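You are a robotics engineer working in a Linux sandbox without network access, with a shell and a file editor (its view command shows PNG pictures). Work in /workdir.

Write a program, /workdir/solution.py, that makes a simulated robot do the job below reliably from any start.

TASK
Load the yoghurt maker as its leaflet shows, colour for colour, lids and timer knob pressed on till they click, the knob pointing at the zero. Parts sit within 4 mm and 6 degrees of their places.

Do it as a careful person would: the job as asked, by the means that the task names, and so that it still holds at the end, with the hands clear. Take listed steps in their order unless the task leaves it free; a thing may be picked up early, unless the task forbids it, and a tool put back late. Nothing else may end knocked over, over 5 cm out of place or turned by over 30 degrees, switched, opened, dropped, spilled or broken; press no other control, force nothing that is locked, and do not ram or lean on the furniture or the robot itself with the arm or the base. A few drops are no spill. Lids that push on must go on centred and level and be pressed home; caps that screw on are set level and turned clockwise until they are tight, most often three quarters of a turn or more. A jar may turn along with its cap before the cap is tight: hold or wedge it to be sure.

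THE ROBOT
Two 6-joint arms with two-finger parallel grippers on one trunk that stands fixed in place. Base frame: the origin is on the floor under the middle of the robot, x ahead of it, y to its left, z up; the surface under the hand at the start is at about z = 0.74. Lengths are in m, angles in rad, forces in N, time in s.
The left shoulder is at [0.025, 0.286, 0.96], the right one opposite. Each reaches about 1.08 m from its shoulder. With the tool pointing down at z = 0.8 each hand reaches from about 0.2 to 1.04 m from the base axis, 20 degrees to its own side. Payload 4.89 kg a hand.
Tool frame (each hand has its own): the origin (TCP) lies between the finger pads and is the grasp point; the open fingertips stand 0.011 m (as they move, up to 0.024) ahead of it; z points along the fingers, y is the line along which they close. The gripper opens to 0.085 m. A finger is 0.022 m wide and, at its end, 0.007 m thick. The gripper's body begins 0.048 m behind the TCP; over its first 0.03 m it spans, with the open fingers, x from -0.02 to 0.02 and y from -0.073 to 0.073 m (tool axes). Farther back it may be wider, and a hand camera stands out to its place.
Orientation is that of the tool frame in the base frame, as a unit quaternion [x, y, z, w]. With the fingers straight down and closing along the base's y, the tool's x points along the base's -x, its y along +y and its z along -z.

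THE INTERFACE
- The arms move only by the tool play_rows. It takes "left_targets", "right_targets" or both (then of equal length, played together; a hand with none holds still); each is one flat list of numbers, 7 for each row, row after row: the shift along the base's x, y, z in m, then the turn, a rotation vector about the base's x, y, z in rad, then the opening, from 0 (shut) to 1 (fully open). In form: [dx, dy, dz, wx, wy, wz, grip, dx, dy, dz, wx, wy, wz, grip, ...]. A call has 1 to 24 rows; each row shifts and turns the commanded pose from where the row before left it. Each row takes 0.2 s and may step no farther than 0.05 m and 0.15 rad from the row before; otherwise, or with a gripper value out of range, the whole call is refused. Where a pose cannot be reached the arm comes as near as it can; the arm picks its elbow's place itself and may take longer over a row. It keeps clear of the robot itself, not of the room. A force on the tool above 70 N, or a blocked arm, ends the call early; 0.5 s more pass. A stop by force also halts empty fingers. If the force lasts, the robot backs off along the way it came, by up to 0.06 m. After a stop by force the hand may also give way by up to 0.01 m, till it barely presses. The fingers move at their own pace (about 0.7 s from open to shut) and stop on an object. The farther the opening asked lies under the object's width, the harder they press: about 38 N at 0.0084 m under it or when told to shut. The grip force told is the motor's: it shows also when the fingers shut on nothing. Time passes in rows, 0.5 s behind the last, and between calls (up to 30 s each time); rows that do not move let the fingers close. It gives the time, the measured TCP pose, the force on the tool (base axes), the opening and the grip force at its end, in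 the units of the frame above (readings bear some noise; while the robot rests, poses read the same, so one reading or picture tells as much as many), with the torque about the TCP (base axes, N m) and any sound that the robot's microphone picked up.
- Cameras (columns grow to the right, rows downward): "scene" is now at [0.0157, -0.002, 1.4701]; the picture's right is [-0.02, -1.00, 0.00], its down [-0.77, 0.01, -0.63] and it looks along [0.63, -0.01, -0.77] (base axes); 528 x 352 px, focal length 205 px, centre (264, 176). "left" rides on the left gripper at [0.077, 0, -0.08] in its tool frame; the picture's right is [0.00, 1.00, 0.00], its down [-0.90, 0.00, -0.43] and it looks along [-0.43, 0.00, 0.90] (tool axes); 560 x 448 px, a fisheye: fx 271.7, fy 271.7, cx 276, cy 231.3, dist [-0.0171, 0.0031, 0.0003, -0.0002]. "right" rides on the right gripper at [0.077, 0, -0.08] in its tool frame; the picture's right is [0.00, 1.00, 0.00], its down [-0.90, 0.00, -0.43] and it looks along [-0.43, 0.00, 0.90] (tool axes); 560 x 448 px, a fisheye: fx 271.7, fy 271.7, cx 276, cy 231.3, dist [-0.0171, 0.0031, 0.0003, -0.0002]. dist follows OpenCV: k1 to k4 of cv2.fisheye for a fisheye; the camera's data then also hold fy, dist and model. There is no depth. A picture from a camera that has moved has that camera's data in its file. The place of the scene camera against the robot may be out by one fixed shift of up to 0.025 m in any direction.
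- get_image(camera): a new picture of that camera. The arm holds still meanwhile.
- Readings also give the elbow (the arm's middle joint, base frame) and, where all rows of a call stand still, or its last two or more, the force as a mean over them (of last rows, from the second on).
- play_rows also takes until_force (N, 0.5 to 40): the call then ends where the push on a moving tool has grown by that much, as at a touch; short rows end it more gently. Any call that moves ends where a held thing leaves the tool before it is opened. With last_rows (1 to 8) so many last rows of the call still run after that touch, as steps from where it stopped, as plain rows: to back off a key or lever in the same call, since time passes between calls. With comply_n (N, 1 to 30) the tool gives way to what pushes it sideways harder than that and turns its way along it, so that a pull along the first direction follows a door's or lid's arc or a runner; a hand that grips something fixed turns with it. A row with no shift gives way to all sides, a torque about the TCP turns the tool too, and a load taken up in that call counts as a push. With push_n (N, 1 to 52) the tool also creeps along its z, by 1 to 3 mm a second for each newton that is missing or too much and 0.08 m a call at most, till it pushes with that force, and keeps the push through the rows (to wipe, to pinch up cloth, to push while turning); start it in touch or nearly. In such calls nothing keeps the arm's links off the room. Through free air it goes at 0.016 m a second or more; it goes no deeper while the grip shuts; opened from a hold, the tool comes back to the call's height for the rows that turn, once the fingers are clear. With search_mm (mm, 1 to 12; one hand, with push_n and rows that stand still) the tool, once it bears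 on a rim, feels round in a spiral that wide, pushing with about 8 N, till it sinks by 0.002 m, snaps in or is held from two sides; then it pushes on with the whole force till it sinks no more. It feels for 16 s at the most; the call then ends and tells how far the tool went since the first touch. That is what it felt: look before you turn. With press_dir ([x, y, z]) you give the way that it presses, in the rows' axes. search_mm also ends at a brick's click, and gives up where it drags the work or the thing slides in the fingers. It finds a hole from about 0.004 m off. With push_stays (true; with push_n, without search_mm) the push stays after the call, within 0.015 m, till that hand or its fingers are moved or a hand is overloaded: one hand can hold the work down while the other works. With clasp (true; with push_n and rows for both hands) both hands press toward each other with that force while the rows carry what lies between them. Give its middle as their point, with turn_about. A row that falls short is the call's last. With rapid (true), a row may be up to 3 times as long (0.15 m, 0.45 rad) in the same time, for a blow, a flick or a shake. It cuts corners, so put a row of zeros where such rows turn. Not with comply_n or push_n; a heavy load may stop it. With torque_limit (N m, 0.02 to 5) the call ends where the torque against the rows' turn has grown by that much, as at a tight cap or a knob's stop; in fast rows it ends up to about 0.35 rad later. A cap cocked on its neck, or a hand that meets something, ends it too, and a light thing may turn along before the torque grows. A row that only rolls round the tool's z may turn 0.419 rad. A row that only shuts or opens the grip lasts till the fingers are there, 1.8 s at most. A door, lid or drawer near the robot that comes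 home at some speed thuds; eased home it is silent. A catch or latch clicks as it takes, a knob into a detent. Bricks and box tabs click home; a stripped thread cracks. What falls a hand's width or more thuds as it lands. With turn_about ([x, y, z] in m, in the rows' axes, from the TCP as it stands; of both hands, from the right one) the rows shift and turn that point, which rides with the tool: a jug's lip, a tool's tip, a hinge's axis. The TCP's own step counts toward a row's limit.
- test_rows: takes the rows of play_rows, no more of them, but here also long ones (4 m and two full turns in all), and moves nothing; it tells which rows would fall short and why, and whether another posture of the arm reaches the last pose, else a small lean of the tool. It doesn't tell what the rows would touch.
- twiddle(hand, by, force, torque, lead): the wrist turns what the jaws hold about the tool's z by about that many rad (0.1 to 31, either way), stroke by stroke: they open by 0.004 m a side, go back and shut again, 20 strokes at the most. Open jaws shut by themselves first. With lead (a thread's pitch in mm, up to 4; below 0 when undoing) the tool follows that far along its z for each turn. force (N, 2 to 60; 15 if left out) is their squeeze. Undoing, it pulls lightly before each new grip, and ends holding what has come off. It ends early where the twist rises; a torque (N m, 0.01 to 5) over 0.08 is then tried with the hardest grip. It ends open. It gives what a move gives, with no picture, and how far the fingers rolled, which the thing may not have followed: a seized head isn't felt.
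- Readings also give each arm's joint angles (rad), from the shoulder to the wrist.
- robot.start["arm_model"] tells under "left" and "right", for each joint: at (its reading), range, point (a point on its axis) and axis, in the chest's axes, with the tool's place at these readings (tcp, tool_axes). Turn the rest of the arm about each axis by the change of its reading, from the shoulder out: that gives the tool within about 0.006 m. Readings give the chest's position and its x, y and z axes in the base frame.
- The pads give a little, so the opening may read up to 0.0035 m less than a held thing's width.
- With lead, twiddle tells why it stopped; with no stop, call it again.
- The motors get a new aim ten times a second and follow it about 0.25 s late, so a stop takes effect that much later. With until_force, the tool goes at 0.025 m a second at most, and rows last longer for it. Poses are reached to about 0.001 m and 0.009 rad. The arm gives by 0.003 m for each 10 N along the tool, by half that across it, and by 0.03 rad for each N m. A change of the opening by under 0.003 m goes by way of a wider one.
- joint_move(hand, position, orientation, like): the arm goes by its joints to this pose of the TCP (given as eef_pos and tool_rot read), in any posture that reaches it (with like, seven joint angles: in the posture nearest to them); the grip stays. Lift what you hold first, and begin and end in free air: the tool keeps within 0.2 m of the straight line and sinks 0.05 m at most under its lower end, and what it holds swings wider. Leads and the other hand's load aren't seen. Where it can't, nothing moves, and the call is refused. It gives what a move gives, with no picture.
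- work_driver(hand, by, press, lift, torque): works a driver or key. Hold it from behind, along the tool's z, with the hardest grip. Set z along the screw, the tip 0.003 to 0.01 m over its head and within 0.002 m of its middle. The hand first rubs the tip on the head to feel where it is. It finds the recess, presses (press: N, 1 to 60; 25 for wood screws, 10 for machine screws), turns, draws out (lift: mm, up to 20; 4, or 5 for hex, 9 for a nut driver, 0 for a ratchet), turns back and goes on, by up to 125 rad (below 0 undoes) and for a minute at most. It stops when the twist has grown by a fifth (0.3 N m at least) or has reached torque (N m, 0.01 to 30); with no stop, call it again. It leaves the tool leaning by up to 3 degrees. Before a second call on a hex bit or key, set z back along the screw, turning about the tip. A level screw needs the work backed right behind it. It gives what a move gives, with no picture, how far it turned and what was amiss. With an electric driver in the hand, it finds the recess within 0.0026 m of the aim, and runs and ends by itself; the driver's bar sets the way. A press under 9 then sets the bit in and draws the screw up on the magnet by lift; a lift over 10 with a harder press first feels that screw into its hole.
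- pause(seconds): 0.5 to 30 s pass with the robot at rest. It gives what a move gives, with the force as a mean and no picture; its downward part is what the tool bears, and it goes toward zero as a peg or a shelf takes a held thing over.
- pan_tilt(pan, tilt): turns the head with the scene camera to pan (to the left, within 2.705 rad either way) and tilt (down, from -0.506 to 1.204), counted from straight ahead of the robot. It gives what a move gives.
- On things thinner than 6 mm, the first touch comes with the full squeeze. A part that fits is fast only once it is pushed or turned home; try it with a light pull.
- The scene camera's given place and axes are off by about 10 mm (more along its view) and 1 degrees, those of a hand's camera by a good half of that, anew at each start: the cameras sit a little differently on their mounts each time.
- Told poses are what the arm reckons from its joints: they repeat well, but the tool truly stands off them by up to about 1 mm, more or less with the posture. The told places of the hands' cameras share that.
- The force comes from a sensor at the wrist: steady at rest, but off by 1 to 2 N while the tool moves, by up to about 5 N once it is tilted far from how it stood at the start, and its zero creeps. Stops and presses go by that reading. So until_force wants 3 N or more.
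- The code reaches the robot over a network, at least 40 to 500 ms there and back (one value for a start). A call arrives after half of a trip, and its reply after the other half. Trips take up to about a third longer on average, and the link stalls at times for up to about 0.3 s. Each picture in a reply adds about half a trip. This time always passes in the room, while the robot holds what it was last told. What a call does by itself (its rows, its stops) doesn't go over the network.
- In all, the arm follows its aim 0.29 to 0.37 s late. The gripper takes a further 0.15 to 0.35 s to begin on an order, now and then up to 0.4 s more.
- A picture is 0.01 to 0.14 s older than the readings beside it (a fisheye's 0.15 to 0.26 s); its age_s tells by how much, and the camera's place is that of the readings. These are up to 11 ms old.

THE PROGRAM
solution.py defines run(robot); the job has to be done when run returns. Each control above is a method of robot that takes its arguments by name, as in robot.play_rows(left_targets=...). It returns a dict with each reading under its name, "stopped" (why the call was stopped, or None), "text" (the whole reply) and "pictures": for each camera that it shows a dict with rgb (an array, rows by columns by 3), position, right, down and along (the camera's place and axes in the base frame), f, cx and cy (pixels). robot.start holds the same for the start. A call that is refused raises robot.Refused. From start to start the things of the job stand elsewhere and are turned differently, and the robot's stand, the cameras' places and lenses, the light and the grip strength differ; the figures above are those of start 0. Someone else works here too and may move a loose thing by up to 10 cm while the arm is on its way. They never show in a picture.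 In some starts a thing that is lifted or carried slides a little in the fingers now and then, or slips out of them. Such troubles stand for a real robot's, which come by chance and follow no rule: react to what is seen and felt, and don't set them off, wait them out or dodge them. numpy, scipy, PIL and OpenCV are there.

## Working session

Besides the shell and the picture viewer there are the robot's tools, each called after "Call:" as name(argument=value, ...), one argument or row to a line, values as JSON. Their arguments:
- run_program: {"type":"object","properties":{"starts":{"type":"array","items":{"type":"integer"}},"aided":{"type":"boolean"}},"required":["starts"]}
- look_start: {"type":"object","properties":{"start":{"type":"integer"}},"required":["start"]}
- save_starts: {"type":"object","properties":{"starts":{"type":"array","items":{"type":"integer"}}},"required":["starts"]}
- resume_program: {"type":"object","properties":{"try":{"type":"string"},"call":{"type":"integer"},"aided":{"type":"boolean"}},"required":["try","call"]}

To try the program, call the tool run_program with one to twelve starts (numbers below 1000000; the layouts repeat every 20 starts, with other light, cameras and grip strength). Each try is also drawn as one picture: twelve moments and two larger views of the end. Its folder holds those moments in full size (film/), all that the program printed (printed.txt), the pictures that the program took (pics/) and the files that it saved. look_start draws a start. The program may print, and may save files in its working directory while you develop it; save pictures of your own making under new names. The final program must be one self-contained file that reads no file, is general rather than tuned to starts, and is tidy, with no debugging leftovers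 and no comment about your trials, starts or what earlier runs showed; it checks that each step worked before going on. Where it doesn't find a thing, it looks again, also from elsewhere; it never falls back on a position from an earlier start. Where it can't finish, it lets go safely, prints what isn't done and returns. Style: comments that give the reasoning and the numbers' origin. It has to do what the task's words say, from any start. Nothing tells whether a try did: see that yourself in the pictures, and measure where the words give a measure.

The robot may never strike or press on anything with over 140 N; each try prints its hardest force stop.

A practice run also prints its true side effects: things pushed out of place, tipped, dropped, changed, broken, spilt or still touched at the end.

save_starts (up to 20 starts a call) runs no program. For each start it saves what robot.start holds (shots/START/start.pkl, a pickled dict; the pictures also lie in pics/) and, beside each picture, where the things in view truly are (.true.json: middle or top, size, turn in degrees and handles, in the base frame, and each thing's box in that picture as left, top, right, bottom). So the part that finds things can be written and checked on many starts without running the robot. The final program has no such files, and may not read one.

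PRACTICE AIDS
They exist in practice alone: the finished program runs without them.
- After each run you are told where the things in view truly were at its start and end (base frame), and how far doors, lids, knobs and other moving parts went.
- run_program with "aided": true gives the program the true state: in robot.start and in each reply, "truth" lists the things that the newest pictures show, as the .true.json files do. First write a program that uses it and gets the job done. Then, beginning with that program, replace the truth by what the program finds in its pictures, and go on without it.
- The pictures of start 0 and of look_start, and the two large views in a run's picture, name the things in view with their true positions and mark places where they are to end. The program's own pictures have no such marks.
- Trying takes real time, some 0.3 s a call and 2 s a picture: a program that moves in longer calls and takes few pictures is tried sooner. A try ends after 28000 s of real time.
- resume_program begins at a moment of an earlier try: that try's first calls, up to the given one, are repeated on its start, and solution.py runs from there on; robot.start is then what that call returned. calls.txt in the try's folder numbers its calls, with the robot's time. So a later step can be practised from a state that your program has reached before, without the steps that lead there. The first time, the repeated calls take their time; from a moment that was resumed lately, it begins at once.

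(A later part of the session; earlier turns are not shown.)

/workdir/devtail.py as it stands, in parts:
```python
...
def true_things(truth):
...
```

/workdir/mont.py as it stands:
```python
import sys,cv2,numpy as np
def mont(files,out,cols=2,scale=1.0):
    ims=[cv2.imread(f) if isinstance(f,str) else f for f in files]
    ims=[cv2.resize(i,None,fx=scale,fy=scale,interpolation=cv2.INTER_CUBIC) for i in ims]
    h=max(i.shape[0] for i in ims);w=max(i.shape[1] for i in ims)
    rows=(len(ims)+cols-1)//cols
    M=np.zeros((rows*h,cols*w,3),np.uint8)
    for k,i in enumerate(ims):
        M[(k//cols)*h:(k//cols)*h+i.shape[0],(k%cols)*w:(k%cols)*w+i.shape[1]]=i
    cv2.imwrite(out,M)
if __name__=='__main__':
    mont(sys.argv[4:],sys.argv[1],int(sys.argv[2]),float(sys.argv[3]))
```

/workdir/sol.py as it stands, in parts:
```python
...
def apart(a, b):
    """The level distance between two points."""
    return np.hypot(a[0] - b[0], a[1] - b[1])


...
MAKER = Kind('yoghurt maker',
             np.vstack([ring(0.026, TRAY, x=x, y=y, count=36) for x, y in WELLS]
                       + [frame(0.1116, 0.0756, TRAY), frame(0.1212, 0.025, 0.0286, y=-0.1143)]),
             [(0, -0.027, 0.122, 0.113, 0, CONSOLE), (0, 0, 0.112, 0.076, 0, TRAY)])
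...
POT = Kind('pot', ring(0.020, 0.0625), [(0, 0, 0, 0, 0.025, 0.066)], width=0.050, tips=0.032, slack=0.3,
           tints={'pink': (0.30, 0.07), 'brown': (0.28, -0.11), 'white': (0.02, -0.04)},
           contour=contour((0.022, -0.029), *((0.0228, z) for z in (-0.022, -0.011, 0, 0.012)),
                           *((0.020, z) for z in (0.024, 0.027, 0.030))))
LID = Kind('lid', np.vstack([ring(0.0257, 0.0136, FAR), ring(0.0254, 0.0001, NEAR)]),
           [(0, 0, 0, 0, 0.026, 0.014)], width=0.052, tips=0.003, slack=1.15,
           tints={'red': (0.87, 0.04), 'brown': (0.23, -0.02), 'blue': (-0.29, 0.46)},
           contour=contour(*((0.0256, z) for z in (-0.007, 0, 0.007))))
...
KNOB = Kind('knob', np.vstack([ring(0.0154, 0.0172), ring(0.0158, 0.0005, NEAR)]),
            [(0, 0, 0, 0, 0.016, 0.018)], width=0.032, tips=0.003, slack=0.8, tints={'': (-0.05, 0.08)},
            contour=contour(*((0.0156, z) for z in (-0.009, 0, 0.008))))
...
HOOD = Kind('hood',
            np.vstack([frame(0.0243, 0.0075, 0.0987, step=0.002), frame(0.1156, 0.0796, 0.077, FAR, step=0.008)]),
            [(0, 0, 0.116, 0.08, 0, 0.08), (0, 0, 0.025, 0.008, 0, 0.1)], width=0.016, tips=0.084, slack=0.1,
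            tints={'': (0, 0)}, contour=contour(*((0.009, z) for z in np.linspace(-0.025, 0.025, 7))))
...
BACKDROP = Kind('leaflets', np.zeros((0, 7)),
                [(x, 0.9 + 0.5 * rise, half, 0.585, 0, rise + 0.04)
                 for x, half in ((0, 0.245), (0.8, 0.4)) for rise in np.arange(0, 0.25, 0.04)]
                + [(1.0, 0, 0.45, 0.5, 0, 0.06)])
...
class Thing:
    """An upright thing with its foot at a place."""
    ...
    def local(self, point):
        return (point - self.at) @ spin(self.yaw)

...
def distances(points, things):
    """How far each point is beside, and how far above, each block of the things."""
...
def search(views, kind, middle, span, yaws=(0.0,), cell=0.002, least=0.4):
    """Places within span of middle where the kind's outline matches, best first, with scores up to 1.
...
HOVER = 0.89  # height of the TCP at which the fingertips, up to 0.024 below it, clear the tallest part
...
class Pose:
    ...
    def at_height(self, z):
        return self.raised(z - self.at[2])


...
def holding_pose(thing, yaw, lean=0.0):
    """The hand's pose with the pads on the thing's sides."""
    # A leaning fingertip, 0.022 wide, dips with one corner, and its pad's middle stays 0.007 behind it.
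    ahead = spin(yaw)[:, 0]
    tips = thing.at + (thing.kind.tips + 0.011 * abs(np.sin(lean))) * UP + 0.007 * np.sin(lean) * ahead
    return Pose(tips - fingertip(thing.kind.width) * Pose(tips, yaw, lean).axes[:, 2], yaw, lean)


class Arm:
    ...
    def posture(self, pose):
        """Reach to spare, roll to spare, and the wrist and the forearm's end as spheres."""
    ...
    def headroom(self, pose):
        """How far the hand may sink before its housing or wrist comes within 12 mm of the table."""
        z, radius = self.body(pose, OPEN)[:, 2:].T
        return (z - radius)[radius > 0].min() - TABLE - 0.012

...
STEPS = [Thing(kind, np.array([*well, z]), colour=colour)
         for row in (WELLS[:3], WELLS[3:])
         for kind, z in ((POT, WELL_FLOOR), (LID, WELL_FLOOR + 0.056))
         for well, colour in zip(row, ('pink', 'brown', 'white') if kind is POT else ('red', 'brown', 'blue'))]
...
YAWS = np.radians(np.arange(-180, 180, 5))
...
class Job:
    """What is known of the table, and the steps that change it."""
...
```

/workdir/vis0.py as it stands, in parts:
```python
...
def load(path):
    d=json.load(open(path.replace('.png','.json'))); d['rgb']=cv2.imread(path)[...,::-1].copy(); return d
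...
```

Call:
run_program(
  starts=[109,110,111,112],
  aided=true,
)

```text
start 109: the program ran to its end; ended at 830 s after 386 calls; force stops 0; side effects: none; picture: runs/034_start109/film.png
truly, at the start (base frame, m): pink yoghurt pot middle [0.597, 0.106, 0.773], turned 58.0 degrees; brown yoghurt pot middle [0.445, 0.015, 0.773], turned -171.0 degrees; white yoghurt pot middle [0.475, 0.115, 0.773], turned 124.0 degrees; pink yoghurt pot middle [0.642, 0.255, 0.773], turned -76.0 degrees; brown yoghurt pot middle [0.508, 0.19, 0.773], turned -30.0 degrees; white yoghurt pot middle [0.533, 0.065, 0.773], turned 143.0 degrees; clear hood middle [0.835, 0.1, 0.79], turned 135.0 degrees; red pot lid middle [0.902, -0.134, 0.747], turned -162.0 degrees; brown pot lid middle [0.938, -0.255, 0.747], turned 117.0 degrees; blue pot lid middle [0.719, -0.266, 0.747], turned 98.0 degrees; red pot lid middle [0.793, -0.322, 0.747], turned -116.0 degrees; brown pot lid middle [0.814, -0.194, 0.747], turned 167.0 degrees; blue pot lid middle [0.995, -0.073, 0.747], turned 117.0 degrees; timer knob middle [0.932, -0.016, 0.749], turned 134.0 degrees; yoghurt maker leaflet middle [0.929, 0.286, 0.873], turned -44.0 degrees; yoghurt maker middle [0.671, -0.064, 0.761], turned -45.0 degrees
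truly, at the end (base frame, m): pink yoghurt pot middle [0.614, -0.02, 0.793], turned -106.0 degrees; brown yoghurt pot middle [0.715, -0.02, 0.793], turned -145.0 degrees; white yoghurt pot middle [0.715, -0.121, 0.793], turned -11.0 degrees; pink yoghurt pot middle [0.664, 0.031, 0.793], turned 37.0 degrees; brown yoghurt pot middle [0.664, -0.07, 0.793], turned -165.0 degrees; white yoghurt pot middle [0.766, -0.071, 0.793], turned 133.0 degrees; clear hood middle [0.691, -0.046, 0.81], turned 135.0 degrees; red pot lid middle [0.614, -0.02, 0.823], turned 8.0 degrees; brown pot lid middle [0.664, -0.07, 0.823], turned 27.0 degrees; blue pot lid middle [0.766, -0.071, 0.823], turned 83.0 degrees; red pot lid middle [0.664, 0.031, 0.823], turned -1.0 degrees; brown pot lid middle [0.715, -0.02, 0.823], turned 162.0 degrees; blue pot lid middle [0.715, -0.121, 0.823], turned 16.0 degrees; timer knob middle [0.648, -0.165, 0.78], turned -44.0 degrees
truly, parts that move: pizza box lid flap turns from 90 (shut) to 0 (open) degrees: 0 at the start, 0 to 0 on the way, 0 at the end; pizza box left lid wing turns from 90 (shut) to 0 (open) degrees: 0 at the start, 0 to 0 on the way, 0 at the end; pizza box lid turns from 90 (shut) to 0 (open) degrees: 0 at the start, 0 to 0 on the way, 0 at the end; pizza box right lid wing turns from 90 (shut) to 0 (open) degrees: 0 at the start, 0 to 0 on the way, 0 at the end
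slid 0 pink pot [  0.7  -0.7 -15. ] 0
slid 8 white pot [-0.3  0.6 -6.2] 0
The yoghurt maker is loaded.
done 14 calls 386 pics 78 fails 0 wall 432 cpu 32

start 110: the program ran to its end; ended at 847 s after 435 calls; force stops 0; side effects: none; picture: runs/034_start110/film.png
truly, at the start (base frame, m): pink yoghurt pot middle [0.327, 0.206, 0.773], turned 178.0 degrees; brown yoghurt pot middle [0.432, 0.151, 0.773], turned 120.0 degrees; white yoghurt pot middle [0.628, 0.373, 0.773], turned -18.0 degrees; pink yoghurt pot middle [0.586, 0.305, 0.773], turned 135.0 degrees; brown yoghurt pot middle [0.49, 0.355, 0.773], turned -161.0 degrees; white yoghurt pot middle [0.404, 0.252, 0.773], turned 30.0 degrees; clear hood middle [0.759, 0.237, 0.79], turned 133.0 degrees; red pot lid middle [0.804, 0.048, 0.747], turned 47.0 degrees; brown pot lid middle [0.817, -0.197, 0.747], turned 28.0 degrees; blue pot lid middle [0.641, -0.163, 0.747], turned 39.0 degrees; red pot lid middle [0.775, -0.12, 0.747], turned -35.0 degrees; brown pot lid middle [0.705, -0.063, 0.747], turned 131.0 degrees; blue pot lid middle [0.953, 0.099, 0.747], turned -31.0 degrees; timer knob middle [0.869, 0.086, 0.749], turned 112.0 degrees; yoghurt maker middle [0.6, 0.077, 0.761], turned -45.0 degrees; yoghurt maker leaflet middle [0.915, 0.392, 0.873], turned -45.0 degrees
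truly, at the end (base frame, m): pink yoghurt pot middle [0.594, 0.172, 0.793], turned -57.0 degrees; brown yoghurt pot middle [0.593, 0.071, 0.793], turned 50.0 degrees; white yoghurt pot middle [0.645, 0.019, 0.793], turned -109.0 degrees; pink yoghurt pot middle [0.542, 0.121, 0.793], turned -50.0 degrees; brown yoghurt pot middle [0.645, 0.122, 0.793], turned -176.0 degrees; white yoghurt pot middle [0.695, 0.07, 0.793], turned 15.0 degrees; clear hood middle [0.759, 0.237, 0.79], turned 133.0 degrees; red pot lid middle [0.594, 0.172, 0.823], turned -173.0 degrees; brown pot lid middle [0.593, 0.071, 0.823], turned -67.0 degrees; blue pot lid middle [0.695, 0.07, 0.823], turned 54.0 degrees; red pot lid middle [0.542, 0.121, 0.823], turned 141.0 degrees; brown pot lid middle [0.645, 0.122, 0.823], turned 156.0 degrees; blue pot lid middle [1.037, 0.129, 0.747], turned -33.0 degrees; timer knob middle [0.869, 0.086, 0.749], turned 112.0 degrees
truly, parts that move: pizza box lid flap turns from 90 (shut) to 0 (open) degrees: 0 at the start, 0 to 0 on the way, 0 at the end; pizza box left lid wing turns from 90 (shut) to 0 (open) degrees: 0 at the start, 0 to 0 on the way, 0 at the end; pizza box lid turns from 90 (shut) to 0 (open) degrees: 0 at the start, 0 to 0 on the way, 0 at the end
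Trouble on the way to putting in the blue lid: the blue lid is not where it should be.
Trouble on the way to putting in the blue lid: the blue lid cannot be shifted.
Trouble on the way to putting in the blue lid: the blue lid cannot be shifted.
Trouble on the way to putting in the blue lid: the blue lid cannot be shifted.
Trouble on the way to putting in the blue lid: the blue lid cannot be shifted.
Not done: the blue lid could not be put in; still out: blue lid, knob, hood.
done 11 calls 435 pics 96 fails 0 wall 452 cpu 48

start 111: the program ran to its end; ended at 714 s after 415 calls; force stops 0; side effects: none; picture: runs/034_start111/film.png
truly, at the start (base frame, m): pink yoghurt pot middle [0.586, 0.202, 0.773], turned -42.0 degrees; brown yoghurt pot middle [0.405, 0.16, 0.773], turned 179.0 degrees; white yoghurt pot middle [0.505, 0.227, 0.773], turned -155.0 degrees; pink yoghurt pot middle [0.476, 0.087, 0.773], turned 125.0 degrees; brown yoghurt pot middle [0.542, 0.309, 0.773], turned -114.0 degrees; white yoghurt pot middle [0.657, 0.324, 0.773], turned -5.0 degrees; clear hood middle [0.806, 0.203, 0.79], turned 128.0 degrees; red pot lid middle [0.901, 0.044, 0.747], turned -169.0 degrees; brown pot lid middle [0.927, -0.157, 0.747], turned 125.0 degrees; blue pot lid middle [0.744, -0.189, 0.747], turned 30.0 degrees; red pot lid middle [0.877, -0.227, 0.747], turned -152.0 degrees; brown pot lid middle [0.876, -0.071, 0.747], turned -87.0 degrees; blue pot lid middle [1.05, -0.105, 0.747], turned 43.0 degrees; timer knob middle [0.995, 0.003, 0.749], turned 58.0 degrees; pizza box lid flap middle [0.996, -0.266, 0.741], turned to 0.0 degrees (shut 90.0, open 0.0); yoghurt maker middle [0.671, 0.006, 0.761], turned -45.0 degrees
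truly, at the end (base frame, m): pink yoghurt pot middle [0.614, 0.052, 0.793], turned 107.0 degrees; brown yoghurt pot middle [0.715, 0.051, 0.793], turned -166.0 degrees; white yoghurt pot middle [0.716, -0.051, 0.793], turned 69.0 degrees; pink yoghurt pot middle [0.665, 0.102, 0.793], turned -101.0 degrees; brown yoghurt pot middle [0.664, 0.0, 0.793], turned 106.0 degrees; white yoghurt pot middle [0.766, 0.0, 0.793], turned -20.0 degrees; clear hood middle [0.689, 0.026, 0.81], turned 135.0 degrees; red pot lid middle [0.614, 0.052, 0.823], turned -4.0 degrees; brown pot lid middle [0.664, 0.0, 0.823], turned 30.0 degrees; blue pot lid middle [0.766, 0.0, 0.823], turned -1.0 degrees; red pot lid middle [0.665, 0.102, 0.823], turned -47.0 degrees; brown pot lid middle [0.715, 0.051, 0.823], turned -101.0 degrees; blue pot lid middle [0.716, -0.051, 0.823], turned -52.0 degrees; timer knob middle [0.648, -0.094, 0.78], turned -44.0 degrees
truly, parts that move: pizza box lid flap turns from 90 (shut) to 0 (open) degrees: 0 at the start, 0 to 0 on the way, 0 at the end; pizza box left lid wing turns from 90 (shut) to 0 (open) degrees: 0 at the start, 0 to 0 on the way, 0 at the end; pizza box lid turns from 90 (shut) to 0 (open) degrees: 0 at the start, 0 to 0 on the way, 0 at the end; pizza box right lid wing turns from 90 (shut) to 0 (open) degrees: 0 at the start, 0 to 0 on the way, 0 at the end
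The yoghurt maker is loaded.
done 14 calls 415 pics 82 fails 0 wall 397 cpu 36

start 112: the program ran to its end; ended at 725 s after 403 calls; force stops 0; side effects: none; picture: runs/034_start112/film.png
truly, at the start (base frame, m): pink yoghurt pot middle [0.271, 0.03, 0.773], turned -4.0 degrees; brown yoghurt pot middle [0.369, 0.006, 0.773], turned -170.0 degrees; white yoghurt pot middle [0.426, 0.178, 0.773], turned 132.0 degrees; pink yoghurt pot middle [0.53, 0.191, 0.773], turned -135.0 degrees; brown yoghurt pot middle [0.47, 0.229, 0.773], turned -47.0 degrees; white yoghurt pot middle [0.483, 0.083, 0.773], turned -20.0 degrees; clear hood middle [0.731, 0.117, 0.79], turned 139.0 degrees; red pot lid middle [0.781, -0.125, 0.747], turned 139.0 degrees; brown pot lid middle [0.798, -0.249, 0.747], turned 89.0 degrees; blue pot lid middle [0.679, -0.293, 0.747], turned -85.0 degrees; red pot lid middle [0.775, -0.378, 0.747], turned 175.0 degrees; brown pot lid middle [0.71, -0.199, 0.747], turned 30.0 degrees; blue pot lid middle [0.848, -0.029, 0.747], turned 102.0 degrees; timer knob middle [0.944, 0.018, 0.749], turned 47.0 degrees; yoghurt maker middle [0.6, -0.064, 0.761], turned -45.0 degrees; yoghurt maker leaflet middle [0.837, 0.311, 0.873], turned -47.0 degrees
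truly, at the end (base frame, m): pink yoghurt pot middle [0.594, 0.031, 0.793], turned 56.0 degrees; brown yoghurt pot middle [0.645, -0.02, 0.793], turned 144.0 degrees; white yoghurt pot middle [0.645, -0.121, 0.793], turned -9.0 degrees; pink yoghurt pot middle [0.544, -0.02, 0.793], turned 66.0 degrees; brown yoghurt pot middle [0.593, -0.07, 0.793], turned 173.0 degrees; white yoghurt pot middle [0.696, -0.071, 0.793], turned -80.0 degrees; clear hood middle [0.619, -0.046, 0.81], turned 135.0 degrees; red pot lid middle [0.544, -0.02, 0.823], turned 34.0 degrees; brown pot lid middle [0.645, -0.02, 0.823], turned 86.0 degrees; blue pot lid middle [0.696, -0.071, 0.823], turned -105.0 degrees; red pot lid middle [0.594, 0.031, 0.823], turned -70.0 degrees; brown pot lid middle [0.593, -0.07, 0.823], turned -50.0 degrees; blue pot lid middle [0.645, -0.121, 0.823], turned 22.0 degrees; timer knob middle [0.578, -0.165, 0.78], turned -44.0 degrees
truly, parts that move: pizza box lid flap turns from 90 (shut) to 0 (open) degrees: 0 at the start, 0 to 0 on the way, 0 at the end; pizza box left lid wing turns from 90 (shut) to 0 (open) degrees: 0 at the start, 0 to 0 on the way, 0 at the end; pizza box right lid wing turns from 90 (shut) to 0 (open) degrees: 0 at the start, 0 to 0 on the way, 0 at the end; pizza box lid turns from 90 (shut) to 0 (open) degrees: 0 at the start, 0 to 0 on the way, 0 at the end
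Trouble on the way to putting in the pink pot: the pink pot is not where it should be.
The yoghurt maker is loaded.
done 14 calls 403 pics 86 fails 0 wall 406 cpu 37
```

View /workdir/runs/034_start110/film.png

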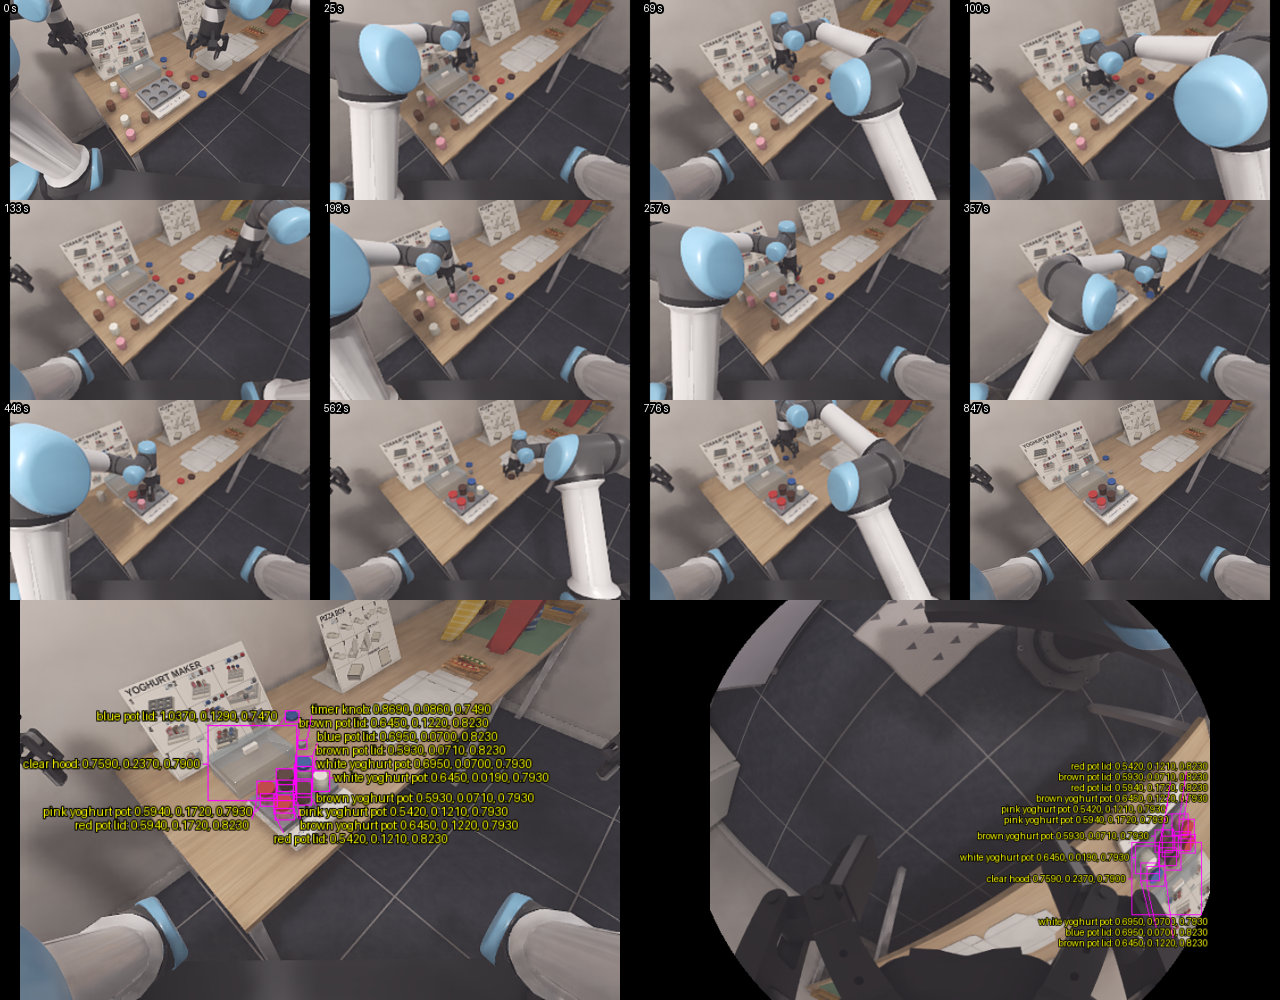

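```bash
cd /workdir; sed -n '/===== 11/,$p' runs/034_start110/trace.txt | cut -c1-200 | head -60; ls runs/034_start110 runs/034_start110/film; ls runs/034_start110/pics | tail -30
```

```text
   # ===== 11 blue lid
293 t=589 r travel/use/pick rows=24 [] pos=[0.4441, -0.3259, 1.0368] F=[-0.3, 0.4, -0.1] gap=0.0596 0.0 q=[-0.1  2.1  1.8  1.6  0.4]  
294 t=592 r travel/use/pick rows=12 [] pos=[0.3793, -0.4986, 1.1011] F=[0.1, 0.5, -0.3] gap=0.0596 0.1 q=[-0.7  2.   1.6  1.6 -0.7]  
295 t=594 l grip/pick/shift rows=1 [] pos=[0.3806, 0.4993, 1.1004] F=[0.4, 0.5, -0.3] gap=0.066 0.0 q=[-0.7  2.   1.6  1.6 -0.7]  
297 t=600 l travel/pick/shift rows=24 [] pos=[0.7329, 0.2503, 0.9695] F=[0.3, 0.7, 0.0] gap=0.066 0.0 q=[0.1 1.6 2.2 1.6 0.1]  
298 t=604 l travel/pick/shift rows=16 [] pos=[0.9465, 0.0992, 0.8892] F=[-0.7, 1.4, -0.6] gap=0.066 0.1 q=[0.2 0.6 2.  1.6 0.2]  
   # refind blue lid prior-true [-1.   0.1  0. ] est-true [-0.8 -0.9  0. ] tilt 0 share 0.96
300 t=606 l pick/shift/bring_near rows=2 [] pos=[0.9475, 0.098, 0.8897] F=[-0.2, 1.8, -0.9] gap=0.066 0.1 q=[0.2 0.6 2.  1.6 0.2]  
301 t=612 l pick/shift/bring_near rows=14 [('until_force', 6)] pos=[0.9473, 0.0982, 0.766] F=[0.0, 1.7, -0.7] gap=0.066 0.0 q=[0.2 0.7 2.2 1.6 0.2]  
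   # refind blue lid prior-true [-84.8 -30.9   0. ] est-true None tilt 0 share 0.00
   # RECOVER
303 t=614 l grip/let_go/take_stock rows=1 [] pos=[0.9473, 0.0982, 0.7662] F=[0.1, 1.4, -0.7] gap=0.074 0.0 q=[0.2 0.7 2.2 1.6 0.2]  
304 t=616 l let_go/take_stock/take_stock rows=8 [] pos=[0.9466, 0.0984, 0.8893] F=[-0.2, 1.6, -0.6] gap=0.074 0.1 q=[0.2 0.6 2.  1.6 0.2]  
305 t=618 l grip/survey/take_stock rows=1 [] pos=[0.9467, 0.0984, 0.8898] F=[0.6, 0.9, -0.9] gap=0.0853 0.0 q=[0.2 0.6 2.  1.6 0.2]  
307 t=623 l travel/look_from/look_from rows=21 [] pos=[0.602, 0.0567, 0.9707] F=[0.9, 0.1, 0.2] gap=0.0853 0.1 q=[ 0.4  1.5  1.9  1.6 -0.4]  
310 t=627 l travel/look_from/look_from rows=12 [] pos=[0.4691, 0.1765, 0.9706] F=[0.4, 0.4, -0.3] gap=0.0853 0.1 q=[ 0.3  2.   2.   1.6 -0.5]  
313 t=631 l travel/look_from/look_from rows=12 [] pos=[0.6033, 0.2833, 0.9701] F=[0.5, 0.0, 0.0] gap=0.0853 0.1 q=[ 0.   1.8  2.   1.6 -0.8]  
316 t=635 l travel/look_from/look_from rows=13 [] pos=[0.7312, 0.1557, 0.9699] F=[0.8, 0.8, -0.2] gap=0.0853 0.1 q=[ 0.2  1.3  1.8  1.6 -0.6]  
318 t=638 r grip/survey/take_stock rows=1 [] pos=[0.3794, -0.4985, 1.1011] F=[-0.5, 0.3, 0.2] gap=0.0853 0.1 q=[-0.7  2.   1.6  1.6 -0.7]  
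320 t=644 l travel/use/look_from rows=24 [] pos=[0.4214, 0.4593, 1.0852] F=[0.9, 0.2, -0.3] gap=0.0853 0.0 q=[-0.5  2.   1.6  1.6 -0.6]  
321 t=646 l travel/use/look_from rows=5 [] pos=[0.3805, 0.4989, 1.0998] F=[0.5, 0.1, -0.2] gap=0.0853 0.2 q=[-0.7  2.   1.6  1.6 -0.7]  
323 t=652 r travel/look_from/look_from rows=24 [] pos=[0.6234, -0.1258, 0.9969] F=[-0.3, 0.4, -0.6] gap=0.0853 0.1 q=[0.3 1.5 1.9 1.6 0.9]  
324 t=654 r travel/look_from/look_from rows=8 [] pos=[0.6864, -0.0289, 0.9703] F=[-0.3, 0.1, -0.5] gap=0.0853 0.1 q=[0.4 1.2 1.8 1.6 1.2]  
327 t=658 r travel/look_from/look_from rows=13 [] pos=[0.807, -0.1629, 0.9706] F=[-0.6, 0.6, -0.3] gap=0.0853 0.1 q=[0.2 1.  1.7 1.6 0.9]  
330 t=662 r travel/look_from/look_from rows=9 [] pos=[0.8479, -0.0594, 0.9702] F=[-0.1, -0.1, -0.4] gap=0.0853 0.0 q=[0.3 0.4 1.5 1.6 1.1]  
333 t=666 r travel/look_from/look_from rows=12 [] pos=[0.7643, 0.0823, 0.9704] F=[0.0, 1.0, -0.3] gap=0.0853 0.1 q=[0.5 0.5 1.5 1.6 1.2]  
   # survey 8 views; loose 3 done 11
   # ===== 11 blue lid
   # RECOVER
335 t=672 r grip/let_go/take_stock rows=1 [] pos=[0.7644, 0.0822, 0.9705] F=[0.0, 0.4, -0.4] gap=0.0853 0.0 q=[0.5 0.5 1.5 1.6 1.2]  
336 t=673 r let_go/take_stock/take_stock rows=2 [] pos=[0.7644, 0.0822, 0.9705] F=[0.0, 0.2, -0.5] gap=0.0853 0.0 q=[0.5 0.5 1.5 1.6 1.2]  
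337 t=674 r grip/survey/take_stock rows=1 [] pos=[0.7644, 0.0822, 0.9705] F=[0.0, 0.3, -0.2] gap=0.0853 0.1 q=[0.5 0.5 1.5 1.6 1.2]  
339 t=678 r travel/look_from/look_from rows=10 [] pos=[0.6878, -0.0299, 0.9706] F=[-0.3, 0.7, 0.0] gap=0.0853 0.0 q=[0.4 1.2 1.8 1.6 1.2]  
342 t=682 r travel/look_from/look_from rows=12 [] pos=[0.8083, -0.1627, 0.9699] F=[0.0, 0.5, -0.4] gap=0.0853 0.2 q=[0.2 1.  1.7 1.6 0.9]  
345 t=685 r travel/look_from/look_from rows=9 [] pos=[0.8481, -0.0583, 0.9692] F=[-0.1, 0.2, -0.2] gap=0.0853 0.0 q=[0.3 0.4 1.5 1.6 1.1]  
348 t=689 r travel/look_from/look_from rows=12 [] pos=[0.765, 0.0838, 0.9699] F=[0.1, 0.3, 0.1] gap=0.0853 0.0 q=[0.5 0.4 1.5 1.6 1.2]  
350 t=691 l grip/survey/take_stock rows=1 [] pos=[0.3805, 0.499, 1.0999] F=[0.1, 0.7, 0.7] gap=0.0853 0.1 q=[-0.7  2.   1.6  1.6 -0.7]  
352 t=697 r travel/use/look_from rows=24 [] pos=[0.5192, -0.2879, 1.0528] F=[0.1, 1.0, -0.1] gap=0.0853 0.1 q=[-0.   1.9  1.8  1.6  0.3]  
353 t=701 r travel/use/look_from rows=15 [] pos=[0.3805, -0.4988, 1.0999] F=[0.2, 0.8, -0.2] gap=0.0853 0.1 q=[-0.7  2.   1.6  1.6 -0.7]  
355 t=707 l travel/look_from/look_from rows=24 [] pos=[0.5762, 0.1051, 0.985] F=[0.7, 0.5, 0.0] gap=0.0853 0.2 q=[ 0.3  1.6  1.9  1.6 -0.4]  
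356 t=709 l travel/look_from/look_from rows=5 [] pos=[0.6014, 0.0542, 0.9702] F=[0.0, 0.3, -0.1] gap=0.0853 0.0 q=[ 0.4  1.5  1.9  1.6 -0.4]  
359 t=713 l travel/look_from/look_from rows=13 [] pos=[0.4678, 0.1747, 0.9703] F=[1.1, 0.2, -0.2] gap=0.0853 0.0 q=[ 0.3  2.   2.   1.6 -0.5]  
362 t=717 l travel/look_from/look_from rows=12 [] pos=[0.6018, 0.2811, 0.9701] F=[0.0, 0.0, -0.1] gap=0.0853 0.0 q=[ 0.   1.8  2.   1.6 -0.8]  
365 t=721 l travel/look_from/look_from rows=12 [] pos=[0.729, 0.1543, 0.97] F=[0.9, 0.2, -0.6] gap=0.0853 0.1 q=[ 0.2  1.3  1.8  1.6 -0.6]  
   # survey 8 views; loose 3 done 11
   # ===== 11 blue lid
   # RECOVER
367 t=728 l grip/let_go/take_stock rows=1 [] pos=[0.729, 0.1544, 0.9701] F=[1.0, 0.1, -0.6] gap=0.0853 0.0 q=[ 0.2  1.3  1.8  1.6 -0.6]  
368 t=729 l let_go/take_stock/take_stock rows=2 [] pos=[0.729, 0.1544, 0.9701] F=[0.5, -0.2, -0.1] gap=0.0853 0.1 q=[ 0.2  1.3  1.8  1.6 -0.6]  
369 t=730 l grip/survey/take_stock rows=1 [] pos=[0.729, 0.1544, 0.9701] F=[0.5, 0.8, -0.9] gap=0.0853 0.1 q=[ 0.2  1.3  1.8  1.6 -0.6]  
371 t=734 l travel/look_from/look_from rows=12 [] pos=[0.6027, 0.0549, 0.971] F=[1.1, 0.8, 0.3] gap=0.0853 0.0 q=[ 0.4  1.5  1.9  1.6 -0.4]  
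374 t=738 l travel/look_from/look_from rows=13 [] pos=[0.4678, 0.1749, 0.9704] F=[-0.1, -0.5, -0.2] gap=0.0853 0.0 q=[ 0.3  2.   2.   1.6 -0.5]  
377 t=742 l travel/look_from/look_from rows=12 [] pos=[0.6021, 0.281, 0.9708] F=[0.6, 0.2, -0.6] gap=0.0853 0.1 q=[ 0.   1.8  2.   1.6 -0.8]  
380 t=746 l travel/look_from/look_from rows=12 [] pos=[0.7292, 0.153, 0.9705] F=[0.1, -0.1, 0.0] gap=0.0853 0.0 q=[ 0.2  1.3  1.8  1.6 -0.6]  
382 t=747 r grip/survey/take_stock rows=1 [] pos=[0.3805, -0.4988, 1.0999] F=[-0.3, 0.6, 0.1] gap=0.0853 0.0 q=[-0.7  2.   1.6  1.6 -0.7]  
384 t=753 l travel/use/look_from rows=24 [] pos=[0.4213, 0.4596, 1.0855] F=[0.5, -0.4, -0.4] gap=0.0853 0.1 q=[-0.5  2.   1.6  1.6 -0.6]  
385 t=755 l travel/use/look_from rows=5 [] pos=[0.3814, 0.4988, 1.1004] F=[1.0, 0.2, 0.1] gap=0.0853 0.1 q=[-0.7  2.   1.6  1.6 -0.7]  
387 t=761 r travel/look_from/look_from rows=24 [] pos=[0.6242, -0.1258, 0.9966] F=[-0.4, 0.1, 0.1] gap=0.0853 0.0 q=[0.3 1.5 1.9 1.6 0.9]  
388 t=764 r travel/look_from/look_from rows=8 [] pos=[0.688, -0.0281, 0.9685] F=[-0.4, 0.4, 0.4] gap=0.0853 0.0 q=[0.4 1.2 1.8 1.6 1.1]  
391 t=768 r travel/look_from/look_from rows=13 [] pos=[0.8073, -0.1637, 0.9704] F=[-0.8, 0.8, 0.0] gap=0.0853 0.1 q=[0.2 1.  1.7 1.6 0.9]  
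runs/034_start110:
calls.txt
film
film.png
log.pkl
pics
printed.txt
solution.py
trace.txt

runs/034_start110/film:
00_0s.png
01_25s.png
02_69s.png
03_100s.png
04_133s.png
05_198s.png
06_257s.png
07_357s.png
08_446s.png
09_562s.png
10_776s.png
11_847s.png
421_left.json
421_left.png
424_left.json
424_left.png
427_left.json
427_left.png
435_right.json
435_right.png
438_right.json
438_right.png
441_right.json
441_right.png
445_right.json
445_right.png
451_right.json
451_right.png
454_right.json
454_right.png
457_right.json
457_right.png
460_right.json
460_right.png
469_left.json
469_left.png
472_left.json
472_left.png
475_left.json
475_left.png
478_left.json
478_left.png
```

```bash
cd /workdir; cat off.py | head -60; cat > t20.py <<'E'
import pickle, numpy as np, importlib, sol
from sol import *
class R:
    start=pickle.load(open('shots/10/start.pkl','rb'))
    Refused=Exception
log=pickle.load(open('runs/034_start110/log.pkl','rb'))
K={k.name:k for k in (POT,LID,KNOB,HOOD,MAKER)}
T=lambda t:Thing(K[t[0]],np.array(t[1]),t[2],t[3])
e=log[-1]
j=Job(R); j.maker=T(e['maker']); j.backdrop=replace(j.maker,kind=BACKDROP); j.loose=[T(t) for t in e['loose']]; j.done=[STEPS[i] for i in e['done']]
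lid=[t for t in j.loose if t.kind is LID][0]
print(lid.at, j.maker.local(lid.at), [a.base for a in j.arms])
things=j.things(lid)
for arm in j.arms:
  for lean in np.radians([0,10,18,26,34,42,50,-10,-18,-26,-34,-42,-48,-54,-60,-66]):
    best=[]
    for yaw in YAWS:
        p=holding_pose(lid,yaw,lean); over=p.at_height(HOVER)
        r,roll,_=arm.posture(p); ro=arm.posture(over)[0]
        body=arm.body(p,0.066); room=(np.maximum(*distances(body,things))-body[:,3:]).min()
        best.append((min(r,ro,room,arm.headroom(p),roll),np.degrees(yaw),r,ro,room,arm.headroom(p),roll))
    print(arm.side,round(np.degrees(lean)),np.round(max(best),3))
E
python3 t20.py
```

```text
import json,glob,pickle,os,sys
_src=open('/workdir/sol.py').read(); exec(_src)
_t=open('/workdir/devtail.py').read(); exec(_t[:_t.index('class Spy')])
exec(_t[_t.index('def diff'):_t.index('class Dev')])
from mont import mont
KN={k.name:k for k in (POT,LID,KNOB,HOOD,MAKER)}
def unplain(p): return p and Thing(KN[p[0]],np.array(p[1]),p[2],p[3])
def rundir(r): a,b=str(r).split('.'); return f'/workdir/runs/{int(a):03d}_start{b}'
def log(r,recal=False):
    L=pickle.load(open(rundir(r)+'/log.pkl','rb'))
    F=sorted([f for f in glob.glob(rundir(r)+'/pics/*.png') if not os.path.basename(f).startswith('000')],key=lambda f:int(os.path.basename(f).split('_')[0])); assert len(F)==len(L),(len(F),len(L))
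    for e,f in zip(L,F): e['file']=f[:-4]; e['run']=r
    # calibration pictures get the mount found later
    for side in('left','right'):
        ms=[e['mount'] for e in L if e['cam']==side and e['mount'] is not None and np.any(e['mount'])]
        for e in L:
            if e['cam']==side and ms: e['mount']=ms[-1]
    if recal:
        mk=unplain([e for e in L if 'survey' in e['stack']][0]['maker'])
        for side in('left','right'):
            V=[view(dict(e,mount=np.zeros(6))) for e in L if e['cam']==side and 'begin' in e['stack']]
            m,_=calibrate(V,mk)
            for e in L:
                if e['cam']==side: e['mount']=m
    return L
def picture(e):
    f=e['file']; d=json.load(open(f+'.json')); d['rgb']=cv2.imread(f+'.png')[...,::-1].copy(); return d
class FakeArm(Arm):
    def __init__(s,e): s.e=e; s.side=e['cam']; s.mount=e['mount']; s.cast=e.get('cast',np.zeros(2)); s.robot=s; s.load=None
    def get_image(s,camera): return {'pictures':{camera:picture(s.e)}}
    pose=property(lambda s:Pose(*s.e['pose']))
    def reading(s,n): return s.e['gap']
def view(e):
    v=FakeArm(e).look(); v.raw=picture(e)['rgb']; v.truth=true_things(e['truth']); v.e=e; return v
def nearest(v,kind,at):
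    c=[t for t in v.truth if t.kind is kind]; return min(c,key=lambda t:np.linalg.norm(t.at-at)) if c else None
def crop(v,centre,half,scale,curves=(),mask=True):
    u0,v0=(v.project(np.array(centre))-half).astype(int)
    M=np.array([[scale,0,-(u0-0.5)*scale-0.5],[0,scale,-(v0-0.5)*scale-0.5]],float)
    n=int(2*half*scale); im=cv2.warpAffine(v.raw[...,::-1].copy(),M,(n,n),flags=cv2.INTER_CUBIC)
    if mask:
        m=cv2.warpAffine(v.clear,M,(n,n),flags=cv2.INTER_NEAREST); im[cv2.morphologyEx(m,cv2.MORPH_GRADIENT,np.ones((2,2)))>0]=(255,255,0)
    for P,col in curves:
        for q in (v.project(P) if P.shape[1]==3 else P)@M[:,:2].T+M[:,2]: cv2.circle(im,tuple(np.rint(q*16).astype(int)),16,col,-1,cv2.LINE_AA,4)
    return im
[1.03642642 0.12916791 0.74      ] [0.27232599 0.31830015 0.        ] [array([0.0602, 0.4201, 0.9601]), array([ 0.0602, -0.4199,  0.9601])]
left 0 [-1.09e-01  1.75e+02 -9.40e-02 -1.09e-01 -2.00e-02  8.00e-02 -9.10e-02]
left 10 [ -0.063 -15.     -0.05   -0.063  -0.021   0.072   2.871]
left 18 [ -0.028 -15.     -0.018  -0.028  -0.024   0.058   2.867]
left 26 [-1.500e-02  0.000e+00  5.000e-03 -1.000e-03 -1.500e-02  4.300e-02
  2.803e+00]
left 34 [-1.5e-02  3.0e+01 -1.0e-02 -1.4e-02 -1.5e-02  2.6e-02  2.2e+00]
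left 42 [-1.400e-02  3.500e+01 -1.000e-02 -1.000e-02 -1.400e-02  8.000e-03
  2.079e+00]
left 50 [-1.600e-02  3.500e+01 -8.000e-03 -6.000e-03 -1.600e-02 -1.100e-02
  2.058e+00]
left -10 [-6.30e-02  1.65e+02 -5.00e-02 -6.30e-02 -2.10e-02  7.70e-02 -5.30e-02]
left -18 [-2.8e-02  1.6e+02 -1.8e-02 -2.8e-02 -2.4e-02  6.9e-02  4.6e-02]
left -26 [-1.5e-02 -1.8e+02  5.0e-03 -1.0e-03 -1.5e-02  5.9e-02  1.6e-02]
left -34 [-1.50e-02 -1.50e+02 -1.00e-02 -1.40e-02 -1.50e-02  4.70e-02  6.19e-01]
left -42 [-1.40e-02 -1.45e+02 -1.00e-02 -1.00e-02 -1.40e-02  3.30e-02  7.39e-01]
left -48 [-1.30e-02 -1.45e+02 -8.00e-03 -4.00e-03 -1.30e-02  2.20e-02  7.56e-01]
left -54 [-2.30e-02 -1.40e+02 -2.30e-02 -2.30e-02 -1.90e-02  1.10e-02  8.69e-01]
left -60 [-3.60e-02 -1.40e+02 -3.40e-02 -3.40e-02 -3.60e-02 -2.00e-03  8.83e-01]
left -66 [-5.700e-02 -1.300e+02 -5.700e-02 -5.700e-02 -5.000e-02 -1.400e-02
  1.087e+00]
right 0 [-2.09e-01  1.75e+02 -1.96e-01 -2.09e-01 -2.00e-02  8.00e-02  3.18e-01]
right 10 [-1.630e-01  3.000e+01 -1.520e-01 -1.630e-01 -1.500e-02  7.200e-02
  2.843e+00]
right 18 [-1.290e-01  3.000e+01 -1.200e-01 -1.290e-01 -1.600e-02  5.800e-02
  2.839e+00]
right 26 [-9.800e-02  3.000e+01 -9.200e-02 -9.800e-02 -1.600e-02  4.300e-02
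  2.834e+00]
right 34 [-7.10e-02  3.00e+01 -6.90e-02 -7.10e-02 -1.50e-02  2.60e-02  2.83e+00]
right 42 [-5.100e-02  3.000e+01 -5.100e-02 -4.900e-02 -1.400e-02  8.000e-03
  2.825e+00]
right 50 [-4.000e-02  3.000e+01 -4.000e-02 -3.300e-02 -1.300e-02 -1.100e-02
  2.821e+00]
right -10 [-1.63e-01 -1.50e+02 -1.52e-01 -1.63e-01 -1.50e-02  7.70e-02 -2.50e-02]
right -18 [-1.29e-01 -1.50e+02 -1.20e-01 -1.29e-01 -1.60e-02  6.90e-02 -2.00e-02]
right -26 [-9.8e-02 -1.5e+02 -9.2e-02 -9.8e-02 -1.6e-02  5.9e-02 -1.6e-02]
right -34 [-7.1e-02 -1.5e+02 -6.9e-02 -7.1e-02 -1.5e-02  4.7e-02 -1.1e-02]
right -42 [-5.1e-02 -1.5e+02 -5.1e-02 -4.9e-02 -1.4e-02  3.3e-02 -7.0e-03]
right -48 [-4.3e-02 -1.5e+02 -4.3e-02 -3.6e-02 -1.3e-02  2.2e-02 -3.0e-03]
right -54 [-3.8e-02 -1.5e+02 -3.8e-02 -2.7e-02 -1.3e-02  6.0e-03 -1.0e-03]
right -60 [-3.7e-02 -1.5e+02 -3.7e-02 -2.2e-02 -1.2e-02 -2.4e-02  2.0e-03]
right -66 [-5.10e-02 -1.30e+02 -5.10e-02 -3.30e-02 -8.00e-03 -5.00e-02  4.38e-01]
```

```bash
cd /workdir; cat > t21.py <<'E'
import glob,json,numpy as np
exec(open('off.py').read())
for s in range(20):
    T={}
    for f in glob.glob(f'shots/{s}/pics/*.true.json')+glob.glob(f'shots/{s}/*.true.json'):
        d=json.load(open(f)); d=d['things'] if isinstance(d,dict) else d
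        for t in d: T.setdefault(t['name'],t)
    m=true_things([T['yoghurt maker']])[0]
    out=[]
    for n,t in T.items():
        if not any(k in n for k in ('pot','knob','hood')) and n!='yoghurt maker' and 'centre' in t and ('leaflet' in n or m.local(np.array(t['centre']))[0]<0.62):
            out.append((n[:14],m.local(np.array(t['centre'])).round(3).tolist(),round(t.get('yaw',0)-np.degrees(m.yaw)),t.get('size') if s==0 else ''))
    print(s,m.at[:2].round(3),out)
E
python3 t21.py; ls shots/0 shots/0/pics
```

```text
0 [ 0.655 -0.081] [('pizza box lid ', [0.421, 0.01, 0.001], 45, None)]
1 [0.655 0.061] []
2 [ 0.655 -0.081] [('yoghurt maker ', [0.0, 0.418, 0.133], 0, '')]
3 [0.619 0.025] [('pizza box lid ', [0.422, 0.01, 0.001], 45, '')]
4 [ 0.655 -0.01 ] [('yoghurt maker ', [0.021, 0.404, 0.133], -2, '')]
shots/0:
pics
start.pkl

shots/0/pics:
000_left.json
000_left.png
000_left.true.json
000_right.json
000_right.png
000_right.true.json
000_scene.json
000_scene.png
000_scene.true.jsonTraceback (most recent call last):
  File "/workdir/t21.py", line 8, in <module>
    m=true_things([T['yoghurt maker']])[0]
                   ~^^^^^^^^^^^^^^^^^
KeyError: 'yoghurt maker'
```

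```bash
cd /workdir; cat > t21.py <<'E'
import glob,json,numpy as np,pickle,re
exec(open('off.py').read())
LAY={}
for f in sorted(glob.glob('runs/*/log.pkl')):
    s=int(re.search(r'start(\d+)',f).group(1))%20
    try: L=pickle.load(open(f,'rb'))
    except Exception: continue
    if not L or not isinstance(L[0],dict) or 'begin' not in L[0].get('stack',[]): continue
    T=LAY.setdefault(s,{})
    first={}
    for e in L[:23]:
        d=e.get('truth') or []; d=d['things'] if isinstance(d,dict) else d
        for t in d:
            if 'centre' in t:
                key=t['name']+str(np.round(t['centre'][:2],2))
                if not any(o['name']==t['name'] and apart(o['centre'],t['centre'])<0.01 for o in first.values()): first[key]=t
    if len(first)>len(T): LAY[s]=first
pickle.dump(LAY,open('layouts.pkl','wb'))
for s in sorted(LAY):
    T=LAY[s]
    m=[t for t in true_things(list(T.values())) if t.kind is MAKER][0]
    out=[]
    for t in T.values():
        n=t['name']
        if 'leaflet' in n: out.append((n[:5],m.local(np.array(t['centre'])).round(3).tolist(),round(t.get('yaw',0)-np.degrees(m.yaw)),t.get('size') if s<2 else ''))
    bx=[m.local(np.array(t['centre'])).round(2).tolist() for t in T.values() if 'pizza' in t['name'] and 'leaf' not in t['name']]
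    print(s,len(true_things(list(T.values()))),m.at[:2].round(3),out,min(bx,default=None))
E
python3 t21.py
```

```text
0 15 [ 0.655 -0.081] [('yoghu', [-0.025, 0.402, 0.133], 0, [0.42, 0.193, 0.265])] [0.42, 0.01, 0.0]
1 15 [0.655 0.061] [('yoghu', [0.0, 0.418, 0.133], 0, [0.42, 0.193, 0.265])] [0.42, 0.01, 0.0]
2 15 [ 0.655 -0.081] [('yoghu', [0.0, 0.418, 0.133], 0, '')] [0.42, 0.01, 0.0]
3 15 [0.619 0.025] [('yoghu', [0.007, 0.41, 0.133], 1, '')] [0.42, 0.01, 0.0]
4 15 [ 0.655 -0.01 ] [('yoghu', [0.021, 0.404, 0.133], -2, '')] [0.42, 0.01, 0.0]
5 15 [ 0.619 -0.045] [('yoghu', [0.063, 0.405, 0.133], 1, '')] [0.42, 0.01, 0.0]
6 15 [0.584 0.061] [('yoghu', [-0.011, 0.399, 0.133], 0, '')] [0.42, 0.01, 0.0]
7 15 [ 0.725 -0.01 ] [('yoghu', [0.001, 0.419, 0.133], 0, '')] [0.42, 0.01, 0.0]
8 15 [ 0.619 -0.045] [('yoghu', [0.07, 0.399, 0.133], 0, '')] [0.42, 0.01, 0.0]
9 15 [ 0.69  -0.045] [('yoghu', [-0.065, 0.403, 0.133], 1, '')] [0.42, 0.01, 0.0]
10 15 [0.619 0.096] [('yoghu', [0.0, 0.418, 0.133], 0, '')] [0.42, 0.01, 0.0]
11 15 [0.69  0.025] [('yoghu', [0.011, 0.414, 0.133], 0, '')] [0.42, 0.01, 0.0]
12 15 [ 0.619 -0.045] [('yoghu', [-0.098, 0.406, 0.133], -2, '')] [0.42, 0.01, 0.0]
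13 15 [ 0.619 -0.045] [('yoghu', [0.064, 0.409, 0.133], -2, '')] [0.42, 0.01, 0.0]
14 15 [0.619 0.025] [('yoghu', [-0.001, 0.419, 0.133], 0, '')] [0.42, 0.01, 0.0]
15 15 [0.584 0.061] [('yoghu', [-0.082, 0.402, 0.133], -1, '')] [0.42, 0.01, 0.0]
16 15 [ 0.725 -0.081] [('yoghu', [-0.035, 0.406, 0.133], -1, '')] [0.42, 0.01, 0.0]
17 15 [ 0.619 -0.045] [('yoghu', [-0.062, 0.414, 0.133], 1, '')] [0.42, 0.01, 0.0]
18 15 [0.506 0.03 ] [('yoghu', [0.0, 0.403, 0.133], -1, '')] [0.42, 0.01, 0.0]
19 15 [ 0.69  -0.045] [('yoghu', [-0.057, 0.409, 0.133], 2, '')] [0.42, 0.01, 0.0]
```

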